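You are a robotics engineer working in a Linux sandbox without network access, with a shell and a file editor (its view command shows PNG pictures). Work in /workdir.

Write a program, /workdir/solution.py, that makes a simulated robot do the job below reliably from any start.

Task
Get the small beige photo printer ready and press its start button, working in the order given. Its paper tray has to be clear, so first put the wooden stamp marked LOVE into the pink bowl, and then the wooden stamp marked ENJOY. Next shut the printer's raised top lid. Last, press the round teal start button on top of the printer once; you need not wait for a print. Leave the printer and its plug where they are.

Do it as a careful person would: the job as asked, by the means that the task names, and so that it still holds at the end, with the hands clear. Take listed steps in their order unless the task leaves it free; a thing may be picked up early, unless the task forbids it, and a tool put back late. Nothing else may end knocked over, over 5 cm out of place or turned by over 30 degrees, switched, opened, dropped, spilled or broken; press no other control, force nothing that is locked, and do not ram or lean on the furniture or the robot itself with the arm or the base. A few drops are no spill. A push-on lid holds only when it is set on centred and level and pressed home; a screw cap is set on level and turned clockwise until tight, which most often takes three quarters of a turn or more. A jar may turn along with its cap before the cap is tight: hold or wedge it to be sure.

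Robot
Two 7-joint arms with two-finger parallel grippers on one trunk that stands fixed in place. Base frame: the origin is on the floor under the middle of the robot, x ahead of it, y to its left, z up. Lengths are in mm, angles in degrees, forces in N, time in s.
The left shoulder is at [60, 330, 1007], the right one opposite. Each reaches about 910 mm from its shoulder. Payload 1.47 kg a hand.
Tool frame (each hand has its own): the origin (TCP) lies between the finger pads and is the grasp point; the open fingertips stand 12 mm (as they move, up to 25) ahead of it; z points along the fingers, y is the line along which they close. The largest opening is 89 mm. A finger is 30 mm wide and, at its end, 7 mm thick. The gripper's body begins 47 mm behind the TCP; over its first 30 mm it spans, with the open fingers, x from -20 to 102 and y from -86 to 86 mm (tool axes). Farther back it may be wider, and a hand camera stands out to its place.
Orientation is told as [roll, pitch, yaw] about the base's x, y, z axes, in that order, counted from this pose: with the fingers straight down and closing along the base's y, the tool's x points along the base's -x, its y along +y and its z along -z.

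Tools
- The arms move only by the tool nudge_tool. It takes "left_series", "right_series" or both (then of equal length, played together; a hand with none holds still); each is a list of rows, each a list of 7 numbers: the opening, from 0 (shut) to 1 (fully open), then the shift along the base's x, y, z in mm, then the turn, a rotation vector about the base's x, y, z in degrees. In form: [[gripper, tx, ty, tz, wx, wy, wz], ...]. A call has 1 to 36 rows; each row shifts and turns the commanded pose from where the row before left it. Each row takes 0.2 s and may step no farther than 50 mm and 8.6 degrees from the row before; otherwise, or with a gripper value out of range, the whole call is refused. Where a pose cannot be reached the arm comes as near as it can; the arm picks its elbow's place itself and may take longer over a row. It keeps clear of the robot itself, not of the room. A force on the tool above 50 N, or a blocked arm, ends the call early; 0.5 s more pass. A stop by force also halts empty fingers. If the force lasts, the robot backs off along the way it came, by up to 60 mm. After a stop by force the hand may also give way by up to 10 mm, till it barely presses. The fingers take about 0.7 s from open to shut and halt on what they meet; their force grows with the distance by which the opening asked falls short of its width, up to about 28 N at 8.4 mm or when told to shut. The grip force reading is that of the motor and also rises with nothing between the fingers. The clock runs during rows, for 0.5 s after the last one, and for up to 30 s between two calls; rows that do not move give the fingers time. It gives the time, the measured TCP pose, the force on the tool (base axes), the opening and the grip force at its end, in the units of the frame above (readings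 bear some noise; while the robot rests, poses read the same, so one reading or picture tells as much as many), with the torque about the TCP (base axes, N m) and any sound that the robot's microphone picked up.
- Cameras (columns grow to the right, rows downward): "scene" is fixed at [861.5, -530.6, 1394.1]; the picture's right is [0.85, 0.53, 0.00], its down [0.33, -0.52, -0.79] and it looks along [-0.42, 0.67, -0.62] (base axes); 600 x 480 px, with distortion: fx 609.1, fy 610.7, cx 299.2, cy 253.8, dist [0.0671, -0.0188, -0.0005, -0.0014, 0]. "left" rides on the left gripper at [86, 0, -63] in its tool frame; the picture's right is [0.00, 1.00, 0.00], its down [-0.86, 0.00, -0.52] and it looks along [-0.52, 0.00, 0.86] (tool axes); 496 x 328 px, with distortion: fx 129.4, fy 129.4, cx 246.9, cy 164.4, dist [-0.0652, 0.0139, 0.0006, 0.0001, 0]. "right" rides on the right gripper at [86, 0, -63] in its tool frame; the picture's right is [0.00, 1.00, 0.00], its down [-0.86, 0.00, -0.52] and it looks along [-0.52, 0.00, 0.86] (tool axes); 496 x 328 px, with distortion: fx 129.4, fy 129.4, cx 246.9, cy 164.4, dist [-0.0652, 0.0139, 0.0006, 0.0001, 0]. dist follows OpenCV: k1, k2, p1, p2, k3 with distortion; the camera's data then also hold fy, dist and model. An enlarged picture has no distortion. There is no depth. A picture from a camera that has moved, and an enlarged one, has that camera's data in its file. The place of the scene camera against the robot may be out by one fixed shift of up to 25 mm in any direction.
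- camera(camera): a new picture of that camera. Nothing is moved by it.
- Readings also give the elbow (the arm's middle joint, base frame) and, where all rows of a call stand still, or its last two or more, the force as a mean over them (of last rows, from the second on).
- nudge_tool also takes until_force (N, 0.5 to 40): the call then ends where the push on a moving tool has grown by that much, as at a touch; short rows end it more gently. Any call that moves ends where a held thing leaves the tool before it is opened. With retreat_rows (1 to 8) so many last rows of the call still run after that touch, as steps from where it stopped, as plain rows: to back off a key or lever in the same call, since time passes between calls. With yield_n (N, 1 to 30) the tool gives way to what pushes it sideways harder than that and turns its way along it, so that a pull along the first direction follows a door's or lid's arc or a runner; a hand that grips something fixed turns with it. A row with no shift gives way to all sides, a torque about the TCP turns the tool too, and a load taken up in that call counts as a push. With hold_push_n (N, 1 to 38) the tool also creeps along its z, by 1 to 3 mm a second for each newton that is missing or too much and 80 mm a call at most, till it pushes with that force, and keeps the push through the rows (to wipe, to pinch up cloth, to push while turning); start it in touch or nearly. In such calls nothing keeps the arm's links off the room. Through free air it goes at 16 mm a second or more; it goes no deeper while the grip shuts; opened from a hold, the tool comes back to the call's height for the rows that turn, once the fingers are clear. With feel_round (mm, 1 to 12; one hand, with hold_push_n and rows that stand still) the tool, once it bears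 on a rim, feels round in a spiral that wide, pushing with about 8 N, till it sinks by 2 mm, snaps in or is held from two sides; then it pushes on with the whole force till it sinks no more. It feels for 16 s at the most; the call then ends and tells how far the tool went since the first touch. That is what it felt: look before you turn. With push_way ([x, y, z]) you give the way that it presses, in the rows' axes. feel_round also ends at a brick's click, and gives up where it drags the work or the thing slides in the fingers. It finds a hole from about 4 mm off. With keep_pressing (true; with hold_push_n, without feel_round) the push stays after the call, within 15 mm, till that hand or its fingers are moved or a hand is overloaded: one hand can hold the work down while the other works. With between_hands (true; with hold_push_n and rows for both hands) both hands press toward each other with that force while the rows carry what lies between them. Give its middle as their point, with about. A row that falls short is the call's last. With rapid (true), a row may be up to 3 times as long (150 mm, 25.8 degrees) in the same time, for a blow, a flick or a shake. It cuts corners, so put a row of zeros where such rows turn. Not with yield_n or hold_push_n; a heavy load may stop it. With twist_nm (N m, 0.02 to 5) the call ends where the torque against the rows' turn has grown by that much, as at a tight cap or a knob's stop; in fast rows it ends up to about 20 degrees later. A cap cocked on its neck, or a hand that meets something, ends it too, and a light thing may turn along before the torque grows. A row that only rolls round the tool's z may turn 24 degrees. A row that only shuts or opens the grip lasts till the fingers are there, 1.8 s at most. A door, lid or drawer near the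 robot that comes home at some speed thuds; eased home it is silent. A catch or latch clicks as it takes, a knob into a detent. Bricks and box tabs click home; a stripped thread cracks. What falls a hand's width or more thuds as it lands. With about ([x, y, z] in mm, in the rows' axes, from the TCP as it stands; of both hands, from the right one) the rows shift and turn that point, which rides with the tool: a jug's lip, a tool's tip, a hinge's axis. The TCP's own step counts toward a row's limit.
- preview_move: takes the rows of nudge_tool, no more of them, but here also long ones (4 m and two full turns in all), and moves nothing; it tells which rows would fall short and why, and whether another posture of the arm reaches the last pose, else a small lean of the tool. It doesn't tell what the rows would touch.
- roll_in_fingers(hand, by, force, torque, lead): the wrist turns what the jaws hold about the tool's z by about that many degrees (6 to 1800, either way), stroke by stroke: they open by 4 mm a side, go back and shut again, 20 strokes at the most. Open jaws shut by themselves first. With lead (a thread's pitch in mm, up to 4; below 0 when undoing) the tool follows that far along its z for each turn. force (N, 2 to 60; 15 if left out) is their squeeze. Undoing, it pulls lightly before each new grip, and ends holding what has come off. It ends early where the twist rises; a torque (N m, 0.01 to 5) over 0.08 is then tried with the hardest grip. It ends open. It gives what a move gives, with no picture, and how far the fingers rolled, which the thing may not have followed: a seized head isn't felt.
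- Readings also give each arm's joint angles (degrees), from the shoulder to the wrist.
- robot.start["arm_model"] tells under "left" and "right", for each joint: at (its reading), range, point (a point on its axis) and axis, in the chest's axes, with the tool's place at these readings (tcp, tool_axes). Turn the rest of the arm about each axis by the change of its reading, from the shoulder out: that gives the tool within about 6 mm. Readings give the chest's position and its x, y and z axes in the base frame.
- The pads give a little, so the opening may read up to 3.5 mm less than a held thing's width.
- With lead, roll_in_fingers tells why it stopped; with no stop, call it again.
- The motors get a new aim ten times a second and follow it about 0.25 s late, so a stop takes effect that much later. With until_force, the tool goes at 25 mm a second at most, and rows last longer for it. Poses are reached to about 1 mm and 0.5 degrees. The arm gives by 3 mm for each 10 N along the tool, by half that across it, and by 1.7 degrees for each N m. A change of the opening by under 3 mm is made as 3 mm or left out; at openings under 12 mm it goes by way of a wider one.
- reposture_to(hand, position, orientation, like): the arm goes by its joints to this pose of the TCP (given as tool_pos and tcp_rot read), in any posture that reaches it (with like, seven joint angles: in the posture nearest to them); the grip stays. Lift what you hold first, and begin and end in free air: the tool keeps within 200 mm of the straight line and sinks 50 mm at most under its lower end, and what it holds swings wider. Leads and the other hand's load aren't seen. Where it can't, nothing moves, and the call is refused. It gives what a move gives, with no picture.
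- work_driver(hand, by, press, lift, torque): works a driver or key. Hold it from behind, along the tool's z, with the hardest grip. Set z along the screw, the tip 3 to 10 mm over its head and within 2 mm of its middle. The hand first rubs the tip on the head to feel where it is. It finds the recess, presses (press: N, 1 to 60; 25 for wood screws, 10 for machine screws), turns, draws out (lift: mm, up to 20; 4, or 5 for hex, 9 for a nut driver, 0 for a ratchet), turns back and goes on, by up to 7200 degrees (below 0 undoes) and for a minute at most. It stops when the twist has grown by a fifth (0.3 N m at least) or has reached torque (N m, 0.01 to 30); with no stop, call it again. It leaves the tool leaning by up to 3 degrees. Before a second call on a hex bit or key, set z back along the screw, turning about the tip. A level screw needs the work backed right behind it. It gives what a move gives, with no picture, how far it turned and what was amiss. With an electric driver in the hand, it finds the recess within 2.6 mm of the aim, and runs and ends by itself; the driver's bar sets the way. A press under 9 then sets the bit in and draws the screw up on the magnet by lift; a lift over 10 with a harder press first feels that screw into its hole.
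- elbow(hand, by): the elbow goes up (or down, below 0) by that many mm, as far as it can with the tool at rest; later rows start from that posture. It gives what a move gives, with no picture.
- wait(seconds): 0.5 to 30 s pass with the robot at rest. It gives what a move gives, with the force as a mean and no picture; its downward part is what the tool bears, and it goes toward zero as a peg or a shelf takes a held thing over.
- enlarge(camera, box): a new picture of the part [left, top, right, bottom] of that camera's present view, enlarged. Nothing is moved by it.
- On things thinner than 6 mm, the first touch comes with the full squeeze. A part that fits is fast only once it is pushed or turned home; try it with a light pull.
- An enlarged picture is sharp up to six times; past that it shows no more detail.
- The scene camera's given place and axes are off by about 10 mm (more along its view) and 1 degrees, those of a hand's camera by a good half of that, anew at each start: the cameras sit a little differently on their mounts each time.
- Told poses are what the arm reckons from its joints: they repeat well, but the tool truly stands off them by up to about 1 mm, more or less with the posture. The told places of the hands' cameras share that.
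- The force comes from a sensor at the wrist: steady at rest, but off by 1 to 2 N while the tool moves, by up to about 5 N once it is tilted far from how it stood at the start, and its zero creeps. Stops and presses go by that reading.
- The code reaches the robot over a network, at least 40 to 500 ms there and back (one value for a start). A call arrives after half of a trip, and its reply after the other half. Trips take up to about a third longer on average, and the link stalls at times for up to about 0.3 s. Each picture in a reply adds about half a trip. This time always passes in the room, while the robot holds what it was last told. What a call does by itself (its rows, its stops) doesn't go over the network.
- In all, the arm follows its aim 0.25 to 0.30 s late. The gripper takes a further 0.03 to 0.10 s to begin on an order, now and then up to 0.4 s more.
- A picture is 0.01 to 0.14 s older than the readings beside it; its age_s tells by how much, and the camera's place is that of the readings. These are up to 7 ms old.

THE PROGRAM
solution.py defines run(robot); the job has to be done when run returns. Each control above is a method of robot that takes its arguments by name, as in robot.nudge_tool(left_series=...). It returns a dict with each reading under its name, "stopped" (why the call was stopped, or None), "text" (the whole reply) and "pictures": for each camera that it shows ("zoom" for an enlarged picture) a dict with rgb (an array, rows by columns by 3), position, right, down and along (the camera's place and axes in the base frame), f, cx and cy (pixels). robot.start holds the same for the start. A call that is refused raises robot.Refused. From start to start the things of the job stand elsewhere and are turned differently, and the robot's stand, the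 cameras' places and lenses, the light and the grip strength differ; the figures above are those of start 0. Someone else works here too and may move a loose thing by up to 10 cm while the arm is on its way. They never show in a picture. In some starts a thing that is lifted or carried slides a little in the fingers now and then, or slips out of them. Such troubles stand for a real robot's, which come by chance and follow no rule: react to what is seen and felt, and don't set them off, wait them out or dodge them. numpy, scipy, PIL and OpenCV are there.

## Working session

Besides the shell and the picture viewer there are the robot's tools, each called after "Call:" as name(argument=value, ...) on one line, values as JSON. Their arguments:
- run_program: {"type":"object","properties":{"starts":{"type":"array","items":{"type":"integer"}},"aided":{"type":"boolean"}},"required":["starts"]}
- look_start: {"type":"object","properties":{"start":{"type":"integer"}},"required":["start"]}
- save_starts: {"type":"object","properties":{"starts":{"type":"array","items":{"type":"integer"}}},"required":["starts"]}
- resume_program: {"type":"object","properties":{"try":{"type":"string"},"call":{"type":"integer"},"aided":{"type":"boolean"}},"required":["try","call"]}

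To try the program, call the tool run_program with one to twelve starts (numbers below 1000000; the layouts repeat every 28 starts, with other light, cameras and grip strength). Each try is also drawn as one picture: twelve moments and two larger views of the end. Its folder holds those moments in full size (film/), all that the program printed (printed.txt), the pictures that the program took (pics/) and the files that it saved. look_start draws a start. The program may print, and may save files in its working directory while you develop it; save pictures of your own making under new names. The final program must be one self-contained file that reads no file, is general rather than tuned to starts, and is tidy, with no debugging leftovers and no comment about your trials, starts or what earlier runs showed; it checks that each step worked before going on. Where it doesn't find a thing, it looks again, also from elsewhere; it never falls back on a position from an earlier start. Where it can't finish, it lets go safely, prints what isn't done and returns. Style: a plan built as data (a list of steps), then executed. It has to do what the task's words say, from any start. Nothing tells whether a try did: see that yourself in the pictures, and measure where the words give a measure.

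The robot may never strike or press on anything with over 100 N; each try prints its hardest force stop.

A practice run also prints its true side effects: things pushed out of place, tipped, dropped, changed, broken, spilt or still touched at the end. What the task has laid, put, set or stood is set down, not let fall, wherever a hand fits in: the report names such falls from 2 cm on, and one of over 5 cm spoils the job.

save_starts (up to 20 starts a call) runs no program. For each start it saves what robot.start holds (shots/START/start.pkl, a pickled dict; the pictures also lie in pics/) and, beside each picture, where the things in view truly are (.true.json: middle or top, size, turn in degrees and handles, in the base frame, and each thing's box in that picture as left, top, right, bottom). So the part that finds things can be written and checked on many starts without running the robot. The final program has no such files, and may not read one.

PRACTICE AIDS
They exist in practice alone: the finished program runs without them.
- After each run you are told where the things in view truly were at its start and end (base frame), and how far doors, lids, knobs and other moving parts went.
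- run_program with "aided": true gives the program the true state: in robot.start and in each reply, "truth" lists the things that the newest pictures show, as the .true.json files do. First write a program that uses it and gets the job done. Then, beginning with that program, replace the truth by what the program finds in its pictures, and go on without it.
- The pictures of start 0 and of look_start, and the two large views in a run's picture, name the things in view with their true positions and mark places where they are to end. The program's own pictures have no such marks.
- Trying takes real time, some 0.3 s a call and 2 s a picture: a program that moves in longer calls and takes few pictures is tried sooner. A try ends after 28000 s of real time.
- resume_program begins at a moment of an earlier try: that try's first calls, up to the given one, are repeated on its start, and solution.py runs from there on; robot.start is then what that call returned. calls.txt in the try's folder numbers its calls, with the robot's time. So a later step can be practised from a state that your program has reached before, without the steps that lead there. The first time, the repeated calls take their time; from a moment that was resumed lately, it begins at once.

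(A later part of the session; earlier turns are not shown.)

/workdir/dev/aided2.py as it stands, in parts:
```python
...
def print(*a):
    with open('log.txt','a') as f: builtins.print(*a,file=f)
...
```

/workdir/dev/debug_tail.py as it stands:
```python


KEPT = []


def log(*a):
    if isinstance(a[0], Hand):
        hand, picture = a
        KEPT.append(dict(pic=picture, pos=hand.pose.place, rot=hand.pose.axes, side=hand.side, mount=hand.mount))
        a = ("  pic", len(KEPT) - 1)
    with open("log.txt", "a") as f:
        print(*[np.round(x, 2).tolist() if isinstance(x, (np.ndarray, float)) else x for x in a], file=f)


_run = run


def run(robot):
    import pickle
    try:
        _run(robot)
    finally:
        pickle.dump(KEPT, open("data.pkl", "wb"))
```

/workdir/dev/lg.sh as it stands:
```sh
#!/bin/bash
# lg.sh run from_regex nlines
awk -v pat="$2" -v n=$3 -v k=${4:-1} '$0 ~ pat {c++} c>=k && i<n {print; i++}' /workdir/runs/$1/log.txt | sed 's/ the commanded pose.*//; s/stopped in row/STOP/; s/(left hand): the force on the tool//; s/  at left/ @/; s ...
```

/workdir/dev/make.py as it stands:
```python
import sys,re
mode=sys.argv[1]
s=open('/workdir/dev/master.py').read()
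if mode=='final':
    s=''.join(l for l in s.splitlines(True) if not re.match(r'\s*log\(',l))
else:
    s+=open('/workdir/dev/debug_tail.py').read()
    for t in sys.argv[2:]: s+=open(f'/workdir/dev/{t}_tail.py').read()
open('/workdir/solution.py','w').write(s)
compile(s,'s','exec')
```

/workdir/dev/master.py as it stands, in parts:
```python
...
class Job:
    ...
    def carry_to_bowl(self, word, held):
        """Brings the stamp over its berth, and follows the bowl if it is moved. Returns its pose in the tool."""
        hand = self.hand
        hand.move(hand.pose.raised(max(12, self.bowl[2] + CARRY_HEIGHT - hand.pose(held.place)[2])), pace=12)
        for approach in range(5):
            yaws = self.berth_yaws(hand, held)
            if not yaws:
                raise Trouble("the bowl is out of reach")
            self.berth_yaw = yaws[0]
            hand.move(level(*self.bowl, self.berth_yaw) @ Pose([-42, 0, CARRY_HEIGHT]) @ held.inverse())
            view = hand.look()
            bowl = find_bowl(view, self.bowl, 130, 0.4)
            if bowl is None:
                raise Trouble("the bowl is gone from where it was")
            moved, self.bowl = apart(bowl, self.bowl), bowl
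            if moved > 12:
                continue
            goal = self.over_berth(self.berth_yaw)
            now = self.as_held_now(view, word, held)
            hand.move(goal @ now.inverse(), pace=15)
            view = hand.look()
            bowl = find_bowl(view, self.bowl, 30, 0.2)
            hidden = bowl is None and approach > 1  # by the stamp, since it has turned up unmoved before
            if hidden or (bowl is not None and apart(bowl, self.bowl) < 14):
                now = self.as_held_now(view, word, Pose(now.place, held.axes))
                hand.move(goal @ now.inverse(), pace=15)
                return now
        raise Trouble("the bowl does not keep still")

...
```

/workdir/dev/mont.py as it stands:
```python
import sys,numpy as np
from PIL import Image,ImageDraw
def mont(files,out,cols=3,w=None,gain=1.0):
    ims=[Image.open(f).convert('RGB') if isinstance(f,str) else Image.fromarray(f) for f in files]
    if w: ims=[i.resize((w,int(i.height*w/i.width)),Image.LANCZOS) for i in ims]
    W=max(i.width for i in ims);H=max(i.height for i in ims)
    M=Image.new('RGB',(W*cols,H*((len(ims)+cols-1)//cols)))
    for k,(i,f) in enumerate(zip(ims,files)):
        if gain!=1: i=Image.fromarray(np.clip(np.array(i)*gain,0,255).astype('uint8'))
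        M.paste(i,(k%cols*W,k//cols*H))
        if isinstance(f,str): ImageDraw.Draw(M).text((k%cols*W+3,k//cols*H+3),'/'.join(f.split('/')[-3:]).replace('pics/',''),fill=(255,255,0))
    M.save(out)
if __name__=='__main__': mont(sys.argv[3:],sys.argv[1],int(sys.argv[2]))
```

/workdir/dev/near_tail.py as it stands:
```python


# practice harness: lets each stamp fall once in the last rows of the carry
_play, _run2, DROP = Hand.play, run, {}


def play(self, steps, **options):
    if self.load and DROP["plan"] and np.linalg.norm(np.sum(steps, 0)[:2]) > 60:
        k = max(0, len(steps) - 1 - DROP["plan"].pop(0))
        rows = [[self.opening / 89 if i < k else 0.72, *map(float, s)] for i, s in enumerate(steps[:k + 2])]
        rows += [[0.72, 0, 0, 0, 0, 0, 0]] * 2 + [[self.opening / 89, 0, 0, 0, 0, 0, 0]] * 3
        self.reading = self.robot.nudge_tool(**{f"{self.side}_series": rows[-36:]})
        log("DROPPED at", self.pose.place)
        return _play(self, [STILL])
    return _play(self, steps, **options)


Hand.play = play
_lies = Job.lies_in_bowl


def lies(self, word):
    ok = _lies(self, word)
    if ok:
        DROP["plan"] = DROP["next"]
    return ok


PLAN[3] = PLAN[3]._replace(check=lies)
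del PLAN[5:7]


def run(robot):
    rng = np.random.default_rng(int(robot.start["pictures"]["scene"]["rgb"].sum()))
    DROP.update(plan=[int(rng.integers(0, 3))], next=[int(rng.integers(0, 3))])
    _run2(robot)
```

Call:
run_program(starts=[285,289,291,292,296,298,301,307])

```text
start 285: the program ran to its end; ended at 88 s after 38 calls; force stops 0; side effects: love stamp was let fall 5 cm into its place; picture: runs/017_start285/film.png
truly, at the start (base frame, mm): love stamp middle [640.0, -130.0, 799.0], turned -90.0 degrees; pink bead bowl middle [505.0, -62.0, 780.0], turned 64.0 degrees; enjoy stamp middle [695.0, -130.0, 799.0], turned -90.0 degrees; printer lid middle [839.0, -130.0, 859.0], turned to 44.7 degrees (shut 0.0, open 100.0); print key middle [776.0, -192.0, 831.0], slid to -0.0 (shut 0.0, open 3.0)
truly, at the end (base frame, mm): love stamp middle [502.0, -63.0, 780.0], turned -86.0 degrees; pink bead bowl middle [505.0, -63.0, 780.0], turned 64.0 degrees; enjoy stamp middle [474.0, -62.0, 808.0], turned -89.0 degrees; printer lid middle [839.0, -130.0, 859.0], turned to 44.5 degrees (shut 0.0, open 100.0); print key middle [776.0, -192.0, 831.0], slid to -0.0 (shut 0.0, open 3.0)
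truly, parts that move: printer lid turns from 0 (shut) to 100 (open) degrees: 44.7 at the start, 44.5 to 44.7 on the way, 44.5 at the end; print key slides from 0 (shut) to 3 (open) mm: -0 at the start, -0 to -0 on the way, -0 at the end; pink page turns from 0 (shut) to 186 (open) degrees: 10.6 at the start, 10.6 to 10.6 on the way, 10.6 at the end; teal page turns from 0 (shut) to 182 (open) degrees: 6.8 at the start, 6.8 to 6.8 on the way, 6.8 at the end; gold dotted page turns from 0 (shut) to 178 (open) degrees: 3.2 at the start, 3.2 to 3.2 on the way, 3.2 at the end
Trying to put the stamp LOVE into the bowl: the stamp slipped out of the fingers.
Trying to put the stamp ENJOY into the bowl: the stamp slipped out of the fingers.
Done.

start 289: the program ran to its end; ended at 73 s after 36 calls; force stops 0; side effects: love stamp was let fall 3 cm into its place; picture: runs/017_start289/film.png
truly, at the start (base frame, mm): love stamp middle [590.0, -130.0, 799.0], turned -90.0 degrees; pink bead bowl middle [529.0, 57.0, 780.0], turned 124.0 degrees; enjoy stamp middle [645.0, -130.0, 799.0], turned -90.0 degrees; printer lid middle [789.0, -130.0, 859.0], turned to 44.7 degrees (shut 0.0, open 100.0); print key middle [726.0, -192.0, 831.0], slid to -0.0 (shut 0.0, open 3.0)
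truly, at the end (base frame, mm): love stamp middle [531.0, 49.0, 793.0], turned -114.0 degrees; pink bead bowl middle [529.0, 57.0, 780.0], turned 124.0 degrees; enjoy stamp middle [526.0, 41.0, 836.0], turned -149.0 degrees; printer lid middle [789.0, -130.0, 859.0], turned to 44.5 degrees (shut 0.0, open 100.0); print key middle [726.0, -192.0, 831.0], slid to -0.0 (shut 0.0, open 3.0)
truly, parts that move: printer lid turns from 0 (shut) to 100 (open) degrees: 44.7 at the start, 44.5 to 44.7 on the way, 44.5 at the end; print key slides from 0 (shut) to 3 (open) mm: -0 at the start, -0 to -0 on the way, -0 at the end; album cover turns from 0 (shut) to 194 (open) degrees: 139.3 at the start, 139.3 to 139.3 on the way, 139.3 at the end; pink page turns from 0 (shut) to 186 (open) degrees: 10.6 at the start, 10.6 to 10.6 on the way, 10.6 at the end; teal page turns from 0 (shut) to 182 (open) degrees: 6.8 at the start, 6.8 to 6.8 on the way, 6.8 at the end; gold dotted page turns from 0 (shut) to 178 (open) degrees: 3.2 at the start, 3.2 to 3.2 on the way, 3.2 at the end
Trying to put the stamp LOVE into the bowl: the stamp slipped out of the fingers.
Trying to put the stamp ENJOY into the bowl: the stamp slipped out of the fingers.
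Done.

start 291: the program ran to its end; ended at 78 s after 36 calls; force stops 0; side effects: stamp love was dropped, not set down; love stamp was let fall 5 cm into its place; enjoy stamp was let fall 3 cm into its place; picture: runs/017_start291/film.png
truly, at the start (base frame, mm): love stamp middle [590.0, -30.0, 799.0], turned -90.0 degrees; pink bead bowl middle [562.0, 143.0, 780.0], turned 85.0 degrees; enjoy stamp middle [645.0, -30.0, 799.0], turned -90.0 degrees; printer lid middle [789.0, -30.0, 859.0], turned to 44.7 degrees (shut 0.0, open 100.0); print key middle [726.0, -92.0, 831.0], slid to -0.0 (shut 0.0, open 3.0); photo printer middle [699.0, -30.0, 794.0], turned -90.0 degrees; blank chipboard tag middle [738.0, -240.0, 764.0], turned -87.0 degrees
truly, at the end (base frame, mm): love stamp middle [563.0, 133.0, 782.0], turned -172.0 degrees; pink bead bowl middle [562.0, 142.0, 780.0], turned 85.0 degrees; enjoy stamp middle [567.0, 163.0, 804.0], turned 165.0 degrees; printer lid middle [789.0, -30.0, 859.0], turned to 44.5 degrees (shut 0.0, open 100.0); print key middle [726.0, -92.0, 831.0], slid to -0.0 (shut 0.0, open 3.0)
truly, parts that move: printer lid turns from 0 (shut) to 100 (open) degrees: 44.7 at the start, 44.5 to 44.7 on the way, 44.5 at the end; print key slides from 0 (shut) to 3 (open) mm: -0 at the start, -0 to -0 on the way, -0 at the end; pink page turns from 0 (shut) to 186 (open) degrees: 10.6 at the start, 10.6 to 10.6 on the way, 10.6 at the end; teal page turns from 0 (shut) to 182 (open) degrees: 6.8 at the start, 6.8 to 6.8 on the way, 6.8 at the end; gold dotted page turns from 0 (shut) to 178 (open) degrees: 3.2 at the start, 3.2 to 3.2 on the way, 3.2 at the end; album cover turns from 0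 (shut) to 194 (open) degrees: 139.3 at the start, 139.3 to 139.3 on the way, 139.3 at the end
Trying to put the stamp LOVE into the bowl: the stamp slipped out of the fingers.
Trying to put the stamp ENJOY into the bowl: the stamp slipped out of the fingers.
Done.

start 292: the program ran to its end; ended at 203 s after 94 calls; force stops 0; side effects: stamp enjoy was dropped, not set down; love stamp was let fall 3 cm into its place; enjoy stamp was let fall 5 cm into its place; picture: runs/017_start292/film.png
truly, at the start (base frame, mm): love stamp middle [640.0, -80.0, 799.0], turned -90.0 degrees; pink bead bowl middle [664.0, 90.0, 780.0], turned -4.0 degrees; enjoy stamp middle [695.0, -80.0, 799.0], turned -90.0 degrees; printer lid middle [839.0, -80.0, 859.0], turned to 44.7 degrees (shut 0.0, open 100.0); print key middle [776.0, -142.0, 831.0], slid to -0.0 (shut 0.0, open 3.0)
truly, at the end (base frame, mm): love stamp middle [673.0, 97.0, 785.0], turned -53.0 degrees; pink bead bowl middle [664.0, 90.0, 780.0], turned -5.0 degrees; enjoy stamp middle [682.0, 9.0, 774.0], turned 106.0 degrees; printer lid middle [839.0, -80.0, 859.0], turned to 44.5 degrees (shut 0.0, open 100.0); print key middle [776.0, -142.0, 831.0], slid to -0.0 (shut 0.0, open 3.0)
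truly, parts that move: printer lid turns from 0 (shut) to 100 (open) degrees: 44.7 at the start, 44.5 to 44.7 on the way, 44.5 at the end; print key slides from 0 (shut) to 3 (open) mm: -0 at the start, -0 to -0 on the way, -0 at the end; pink page turns from 0 (shut) to 186 (open) degrees: 10.6 at the start, 10.6 to 10.6 on the way, 10.6 at the end; teal page turns from 0 (shut) to 182 (open) degrees: 6.8 at the start, 6.8 to 6.8 on the way, 6.8 at the end; gold dotted page turns from 0 (shut) to 178 (open) degrees: 3.2 at the start, 3.2 to 3.2 on the way, 3.2 at the end; album cover turns from 0 (shut) to 194 (open) degrees: 139.3 at the start, 139.3 to 139.3 on the way, 139.3 at the end
Trying to put the stamp LOVE into the bowl: the stamp slipped out of the fingers.
Trying to put the stamp ENJOY into the bowl: the stamp slipped out of the fingers.
Trying to put the stamp ENJOY into the bowl: the fingers did not close on the ends of the stamp ENJOY.
Trying to put the stamp ENJOY into the bowl: the fingers did not close on the ends of the stamp ENJOY.
Trying to put the stamp ENJOY into the bowl: the fingers did not close on the ends of the stamp ENJOY.
Trying to put the stamp ENJOY into the bowl: the fingers did not close on the ends of the stamp ENJOY.
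Trying to put the stamp ENJOY into the bowl: the fingers did not close on the ends of the stamp ENJOY.
Not done: put the stamp ENJOY into the bowl; take the hands clear

start 296: the program ran to its end; ended at 73 s after 38 calls; force stops 0; side effects: love stamp was let fall 4 cm into its place; picture: runs/017_start296/film.png
truly, at the start (base frame, mm): love stamp middle [640.0, -80.0, 799.0], turned -90.0 degrees; pink bead bowl middle [498.0, 27.0, 780.0], turned 9.0 degrees; enjoy stamp middle [695.0, -80.0, 799.0], turned -90.0 degrees; printer lid middle [839.0, -80.0, 859.0], turned to 44.7 degrees (shut 0.0, open 100.0); print key middle [776.0, -142.0, 831.0], slid to -0.0 (shut 0.0, open 3.0); blank chipboard tag middle [788.0, -290.0, 764.0], turned -87.0 degrees; blank chipboard tag middle [792.0, -385.0, 764.0], turned -92.0 degrees
truly, at the end (base frame, mm): love stamp middle [497.0, 27.0, 781.0], turned -69.0 degrees; pink bead bowl middle [498.0, 27.0, 780.0], turned 9.0 degrees; enjoy stamp middle [474.0, 18.0, 813.0], turned -78.0 degrees; printer lid middle [839.0, -80.0, 859.0], turned to 44.5 degrees (shut 0.0, open 100.0); print key middle [776.0, -142.0, 831.0], slid to -0.0 (shut 0.0, open 3.0)
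truly, parts that move: printer lid turns from 0 (shut) to 100 (open) degrees: 44.7 at the start, 44.5 to 44.7 on the way, 44.5 at the end; print key slides from 0 (shut) to 3 (open) mm: -0 at the start, -0 to -0 on the way, -0 at the end; pink page turns from 0 (shut) to 186 (open) degrees: 10.6 at the start, 10.6 to 10.6 on the way, 10.6 at the end; teal page turns from 0 (shut) to 182 (open) degrees: 6.8 at the start, 6.8 to 6.8 on the way, 6.8 at the end; gold dotted page turns from 0 (shut) to 178 (open) degrees: 3.2 at the start, 3.2 to 3.2 on the way, 3.2 at the end
Trying to put the stamp LOVE into the bowl: the stamp slipped out of the fingers.
Trying to put the stamp ENJOY into the bowl: the stamp slipped out of the fingers.
Done.

start 298: the program ran to its end; ended at 106 s after 57 calls; force stops 0; side effects: love stamp was let fall 4 cm into its place; picture: runs/017_start298/film.png
truly, at the start (base frame, mm): love stamp middle [590.0, -80.0, 799.0], turned -90.0 degrees; pink bead bowl middle [458.0, 35.0, 780.0], turned 59.0 degrees; enjoy stamp middle [645.0, -80.0, 799.0], turned -90.0 degrees; printer lid middle [789.0, -80.0, 859.0], turned to 44.7 degrees (shut 0.0, open 100.0); print key middle [726.0, -142.0, 831.0], slid to -0.0 (shut 0.0, open 3.0)
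truly, at the end (base frame, mm): love stamp middle [458.0, 34.0, 782.0], turned -27.0 degrees; pink bead bowl middle [459.0, 35.0, 780.0], turned 59.0 degrees; enjoy stamp middle [461.0, 33.0, 814.0], turned -76.0 degrees; printer lid middle [789.0, -80.0, 859.0], turned to 44.5 degrees (shut 0.0, open 100.0); print key middle [726.0, -142.0, 831.0], slid to -0.0 (shut 0.0, open 3.0)
truly, parts that move: printer lid turns from 0 (shut) to 100 (open) degrees: 44.7 at the start, 44.5 to 44.7 on the way, 44.5 at the end; print key slides from 0 (shut) to 3 (open) mm: -0 at the start, -0 to -0 on the way, -0 at the end; pink page turns from 0 (shut) to 186 (open) degrees: 10.6 at the start, 10.6 to 10.6 on the way, 10.6 at the end; teal page turns from 0 (shut) to 182 (open) degrees: 6.8 at the start, 6.8 to 6.8 on the way, 6.8 at the end; gold dotted page turns from 0 (shut) to 178 (open) degrees: 3.2 at the start, 3.2 to 3.2 on the way, 3.2 at the end; album cover turns from 0 (shut) to 194 (open) degrees: 139.3 at the start, 139.3 to 139.3 on the way, 139.3 at the end
Trying to put the stamp LOVE into the bowl: the stamp slipped out of the fingers.
Trying to put the stamp ENJOY into the bowl: the stamp slipped out of the fingers.
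Done.

start 301: the program ran to its end; ended at 67 s after 36 calls; force stops 0; side effects: love stamp was let fall 4 cm into its place; picture: runs/017_start301/film.png
truly, at the start (base frame, mm): love stamp middle [640.0, -80.0, 799.0], turned -90.0 degrees; pink bead bowl middle [493.0, 75.0, 780.0], turned -67.0 degrees; enjoy stamp middle [695.0, -80.0, 799.0], turned -90.0 degrees; printer lid middle [839.0, -80.0, 859.0], turned to 44.7 degrees (shut 0.0, open 100.0); print key middle [776.0, -142.0, 831.0], slid to -0.0 (shut 0.0, open 3.0)
truly, at the end (base frame, mm): love stamp middle [483.0, 62.0, 790.0], turned -84.0 degrees; pink bead bowl middle [493.0, 75.0, 780.0], turned -68.0 degrees; enjoy stamp middle [477.0, 83.0, 810.0], turned -83.0 degrees; printer lid middle [839.0, -80.0, 859.0], turned to 44.6 degrees (shut 0.0, open 100.0); print key middle [776.0, -142.0, 831.0], slid to -0.0 (shut 0.0, open 3.0)
truly, parts that move: printer lid turns from 0 (shut) to 100 (open) degrees: 44.7 at the start, 44.6 to 44.7 on the way, 44.6 at the end; print key slides from 0 (shut) to 3 (open) mm: -0 at the start, -0 to -0 on the way, -0 at the end; pink page turns from 0 (shut) to 186 (open) degrees: 10.6 at the start, 10.6 to 10.6 on the way, 10.6 at the end; teal page turns from 0 (shut) to 182 (open) degrees: 6.8 at the start, 6.8 to 6.8 on the way, 6.8 at the end; gold dotted page turns from 0 (shut) to 178 (open) degrees: 3.2 at the start, 3.2 to 3.2 on the way, 3.2 at the end
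Trying to put the stamp LOVE into the bowl: the stamp slipped out of the fingers.
Trying to put the stamp ENJOY into the bowl: the stamp slipped out of the fingers.
Done.

start 307: the program ran to its end; ended at 66 s after 36 calls; force stops 0; side effects: love stamp was let fall 4 cm into its place; enjoy stamp was let fall 3 cm into its place; picture: runs/017_start307/film.png
truly, at the start (base frame, mm): love stamp middle [590.0, -130.0, 799.0], turned -90.0 degrees; pink bead bowl middle [473.0, -121.0, 780.0], turned 138.0 degrees; enjoy stamp middle [645.0, -130.0, 799.0], turned -90.0 degrees; printer lid middle [789.0, -130.0, 859.0], turned to 44.7 degrees (shut 0.0, open 100.0); print key middle [726.0, -192.0, 831.0], slid to -0.0 (shut 0.0, open 3.0); album cover middle [802.0, 248.0, 822.0], turned to 139.3 degrees (shut 0.0, open 194.0); photo printer middle [698.0, -130.0, 794.0], turned -90.0 degrees
truly, at the end (base frame, mm): love stamp middle [476.0, -122.0, 781.0], turned -117.0 degrees; pink bead bowl middle [474.0, -121.0, 780.0], turned 138.0 degrees; enjoy stamp middle [445.0, -116.0, 804.0], turned -102.0 degrees; printer lid middle [789.0, -130.0, 859.0], turned to 44.6 degrees (shut 0.0, open 100.0); print key middle [726.0, -192.0, 831.0], slid to -0.0 (shut 0.0, open 3.0)
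truly, parts that move: printer lid turns from 0 (shut) to 100 (open) degrees: 44.7 at the start, 44.6 to 44.7 on the way, 44.6 at the end; print key slides from 0 (shut) to 3 (open) mm: -0 at the start, -0 to -0 on the way, -0 at the end; album cover turns from 0 (shut) to 194 (open) degrees: 139.3 at the start, 139.3 to 139.3 on the way, 139.3 at the end; pink page turns from 0 (shut) to 186 (open) degrees: 10.6 at the start, 10.6 to 10.6 on the way, 10.6 at the end; teal page turns from 0 (shut) to 182 (open) degrees: 6.8 at the start, 6.8 to 6.8 on the way, 6.8 at the end; gold dotted page turns from 0 (shut) to 178 (open) degrees: 3.2 at the start, 3.2 to 3.2 on the way, 3.2 at the end
Trying to put the stamp LOVE into the bowl: the stamp slipped out of the fingers.
Trying to put the stamp ENJOY into the bowl: the stamp slipped out of the fingers.
Done.
```

```bash
cd /workdir && python3 - <<'E'
import glob,re,ast
for r in sorted(glob.glob('runs/01[056]_start*')):
    out=[];w=None
    for l in open(r+'/log.txt'):
        if l.startswith('== put'): w=l.split()[4]; out.append(w[0]+':')
        if l.startswith('held'):
            v=ast.literal_eval(l[5:l.index(']')+1]); out.append(f'{v[2]:.0f}')
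        if 'TROUBLE' in l: out.append('!'+l.split()[-1])
    print(r[5:],' '.join(out))
E
```

```text
010_start34 L: 2 1 E: 7 4
010_start35 L: 5 -0 E: 8 -0
010_start36 L: 0 0 E: 0 1
010_start37 L: -0 0 E: 0 0
010_start38 L: 0 1 E: !was E: 0 0
010_start39 L: 0 -0 E: !fingers E: 2 -0
010_start40 L: 0 -0 E: 0 -0
010_start41 L: 0 0 E: 1 0
010_start42 L: 0 -1 E: 0 -0
010_start43 L: 1 -0 E: 0 0
010_start44 L: 0 -0 E: 1 -0
010_start45 L: -0 1 E: 0 -0
015_start61 L: -1 1 E: -1 0
015_start62 L: -3 -2 E: !fingers E: -6 -1
015_start63 L: -0 1 E: -0 0
015_start64 L: -0 -0 E: -1 -0
015_start65 L: -4 0 E: -0 0
015_start66 L: 0 -0 E: -1 -0
015_start67 L: -1 -0 E: -0 0
015_start68 L: -3 0 E: 0 0
015_start69 L: -0 0 E: -4 -0
015_start70 L: -4 -0 E: 1 -3
015_start71 L: -0 0 E: -0 1
015_start72 L: -1 0 E: -1 0
016_start73 L: -0 0 E: -1 -0
016_start74 L: 0 0 E: !fingers E: -4 0
016_start75 L: -0 -0 E: -1 -0
016_start76 L: -8 -0 E: -2 -0
016_start77 L: -0 -0 E: -1 -0
016_start78 L: 0 0 E: -0 0
016_start79 L: 1 -0 E: -4
016_start80 L: -2 -1 E: -5 0
016_start81 L: 0 -0 E: -0 -1
016_start82 L: -1 1 E: 0 -0
016_start83 L: -0 0 E: -4 0
016_start84 L: 1 -0 E: -3 -0
```

```bash
cd /workdir && cat dev/pv.py; for s in 285 289 292 296 298 301; do echo -n "$s: "; grep -c "  pic" runs/017_start$s/log.txt; done; dev/lg.sh 017_start292 "== put the stamp ENJOY" 42 | tail -30
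```

```text
import sys,pickle
sys.path.insert(0,'/workdir/dev')
from mont import mont
from geo import gam
ims=[]
for a in sys.argv[2:]:
    r,ks=a.split(':'); D=pickle.load(open(f'/workdir/runs/{r}/data.pkl','rb'))
    ims+=[gam(D[int(k)]['pic']['rgb']) for k in ks.split(',')]
mont(ims,'/tmp/m.png',int(sys.argv[1]))
285: 13
289: 12
292: 33
296: 13
298: 19
301: 12
DROPPED at [612.4, 72.4, 856.2]
 @ 61.0 [612.4, 72.4, 856.2] [-0.4, -0.2, -0.2] 45.9 
TROUBLE the stamp slipped out of the fingers
 @ 62.6 [613.2, 72.5, 911.2] [-0.3, 0.1, 0.0] 45.9 
 @ 64.2 [623.6, 76.8, 892.9] [0.2, 0.2, -0.3] 88.8 
  pic 12
bowl [664.23, 90.14] 0.21 0.93
flat ENJOY [707.67, 86.43, 751.28] -175.63 0.46
tilted ENJOY [645.32, 67.57, 774.43] 51.37 [-0.33, -0.53, 0.78] 0.6
filling 1653 [10.14, 4.4, 0.0]
== put the stamp ENJOY into the bowl
 @ 67.0 [581.4, 76.7, 932.5] [-0.2, 0.0, 0.0] 88.8 
  pic 13
flat ENJOY [537.8, 211.4, 725.38] 56.04 0.52
tilted ENJOY [513.16, 228.17, 684.22] 55.95 [0.1, 0.69, 0.72] 0.74
block [671.96, 97.32, 796.3, 36.44, 39.52] 0.92
flat LOVE [696.89, 134.64, 717.78] -145.4 0.42
tilted LOVE [672.33, 103.06, 754.04] 33.52 [0.7, 0.56, 0.45] 0.6
flat ENJOY [674.11, 103.89, 782.18] 31.33 0.37
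tilted ENJOY [664.84, 98.0, 790.7] -144.1 [0.72, 0.53, 0.44] 0.68
block [668.79, 29.38, 829.67, 16.77, 30.33] 0.78
flat LOVE [660.61, 42.43, 825.85] -72.65 0.42
tilted LOVE [660.69, 54.96, 839.43] -76.54 [-0.15, -0.76, 0.63] 0.54
flat ENJOY [664.54, 41.74, 824.05] 99.39 0.45
tilted ENJOY [665.74, 28.95, 829.54] 96.97 [-0.09, 0.93, 0.35] 0.59
 @ 75.6 [656.3, 25.4, 876.3] [-0.1, 0.3, -0.1] 80.1 
  pic 14
flat ENJOY [679.13, 154.77, 705.91] 41.27 0.5
tilted ENJOY [639.32, -83.6, 774.82] 135.3 [0.57, -0.43, 0.69] 0.64
block [774.8, 2.19, 831.64, 89.44, 39.81] 0.6
```

```bash
cd /workdir && python3 dev/pv.py 3 017_start292:13,14,15,16,17,18; grep -v "^flat\|^tilted" runs/017_start292/log.txt | sed -n '/^block/,$p' | cut -c1-110 | head -50
```

```text
block [671.96, 97.32, 796.3, 36.44, 39.52] 0.92
block [668.79, 29.38, 829.67, 16.77, 30.33] 0.78
  at left 75.6 [656.3, 25.4, 876.3] [-0.1, 0.3, -0.1] 80.1  []
  pic 14
block [774.8, 2.19, 831.64, 89.44, 39.81] 0.6
block [668.88, 68.56, 852.88, 139.72, 34.54] 0.55
block [766.89, -56.62, 832.84, 179.8, 43.92] 0.78
  at left 82.3 [656.4, 25.9, 835.9] [-0.1, -0.1, -0.2] 80.1  []
  pic 15
block [669.83, 69.86, 836.31, 146.95, 34.65] 0.38
block [760.77, -6.4, 829.56, 31.22, 34.45] 0.15
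block [694.65, 11.51, 830.08, 17.43, 34.1] 0.28
  at left 86.5 [656.3, 25.7, 836.1] [0.0, 0.1, -0.3] 45.9  []
  at left 88.0 [656.3, 25.7, 836.1] [0.1, 0.1, -0.2] 80.1  []
TROUBLE the fingers did not close on the ends of the stamp ENJOY
  at left 89.9 [656.6, 26.0, 911.2] [0.4, 0.2, -0.5] 80.1  []
  at left 91.5 [622.4, 76.2, 892.0] [-0.2, -0.1, -0.1] 88.8  []
  pic 16
bowl [664.44, 90.59] 0.21 0.93
filling 1647 [10.03, 4.48, 0.0]
== put the stamp ENJOY into the bowl
  at left 94.3 [582.2, 77.8, 933.9] [0.0, 0.1, -0.3] 88.8  []
  pic 17
block [671.86, 97.02, 798.38, 36.15, 39.42] 0.9
block [669.16, 29.42, 830.32, 16.8, 30.02] 0.78
  at left 102.5 [656.7, 25.3, 875.5] [0.3, -0.1, -0.3] 80.1  []
  pic 18
block [774.27, 1.91, 832.13, 89.45, 39.59] 0.6
block [668.99, 67.95, 852.74, 140.13, 34.41] 0.5
block [766.73, -56.57, 833.14, 179.88, 43.82] 0.75
  at left 109.2 [656.9, 25.5, 837.3] [-0.1, -0.1, -0.2] 80.1  []
  pic 19
block [669.65, 69.56, 837.15, 145.01, 35.07] 0.38
block [760.35, 0.7, 832.32, 35.56, 39.44] 0.12
block [695.42, 11.32, 832.29, 17.01, 34.82] 0.32
  at left 113.7 [656.9, 25.5, 837.4] [0.1, -0.4, -0.2] 45.9  []
  at left 115.2 [656.9, 25.4, 837.4] [0.0, -0.4, -0.2] 80.1  []
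TROUBLE the fingers did not close on the ends of the stamp ENJOY
  at left 117.0 [656.4, 25.0, 910.7] [0.0, -0.2, 0.0] 80.1  []
  at left 118.7 [623.6, 77.3, 892.9] [0.0, -0.3, -0.1] 88.8  []
  pic 20
bowl [664.29, 90.28] 0.21 0.93
filling 1664 [10.05, 4.49, 0.0]
== put the stamp ENJOY into the bowl
  at left 121.4 [581.5, 77.8, 932.3] [-0.3, 0.1, 0.0] 88.8  []
  pic 21
block [671.85, 97.15, 796.92, 36.27, 39.58] 0.9
block [669.41, 29.04, 827.65, 16.84, 30.5] 0.8
  at left 130.0 [657.5, 25.7, 874.0] [-0.2, -0.2, -0.1] 80.1  []
  pic 22
```

View /tmp/m.png

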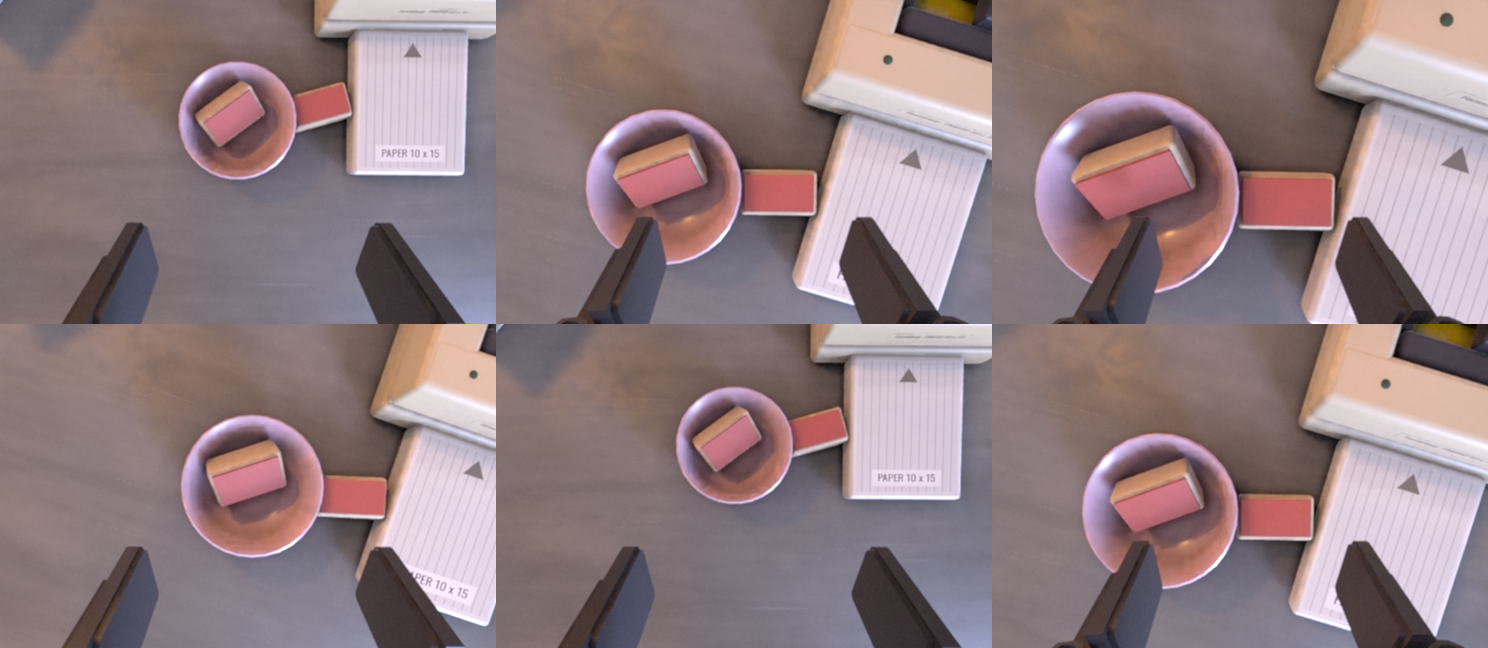

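```bash
cd /workdir && sed -i 's/Pose(\[-42, 0, CARRY_HEIGHT\])/Pose([-24, 0, CARRY_HEIGHT])/' dev/master.py && sed -i 's/DROP.update(plan=\[int(rng.integers(0, 3))\], next=\[int(rng.integers(0, 3))\])/DROP.update(plan=[], next=[int(rng.integers(0, 4))])/' dev/near_tail.py && python3 dev/make.py debug near && grep -n "\-24, 0" solution.py
```

```text
746:            hand.move(level(*self.bowl, self.berth_yaw) @ Pose([-24, 0, CARRY_HEIGHT]) @ held.inverse())
```

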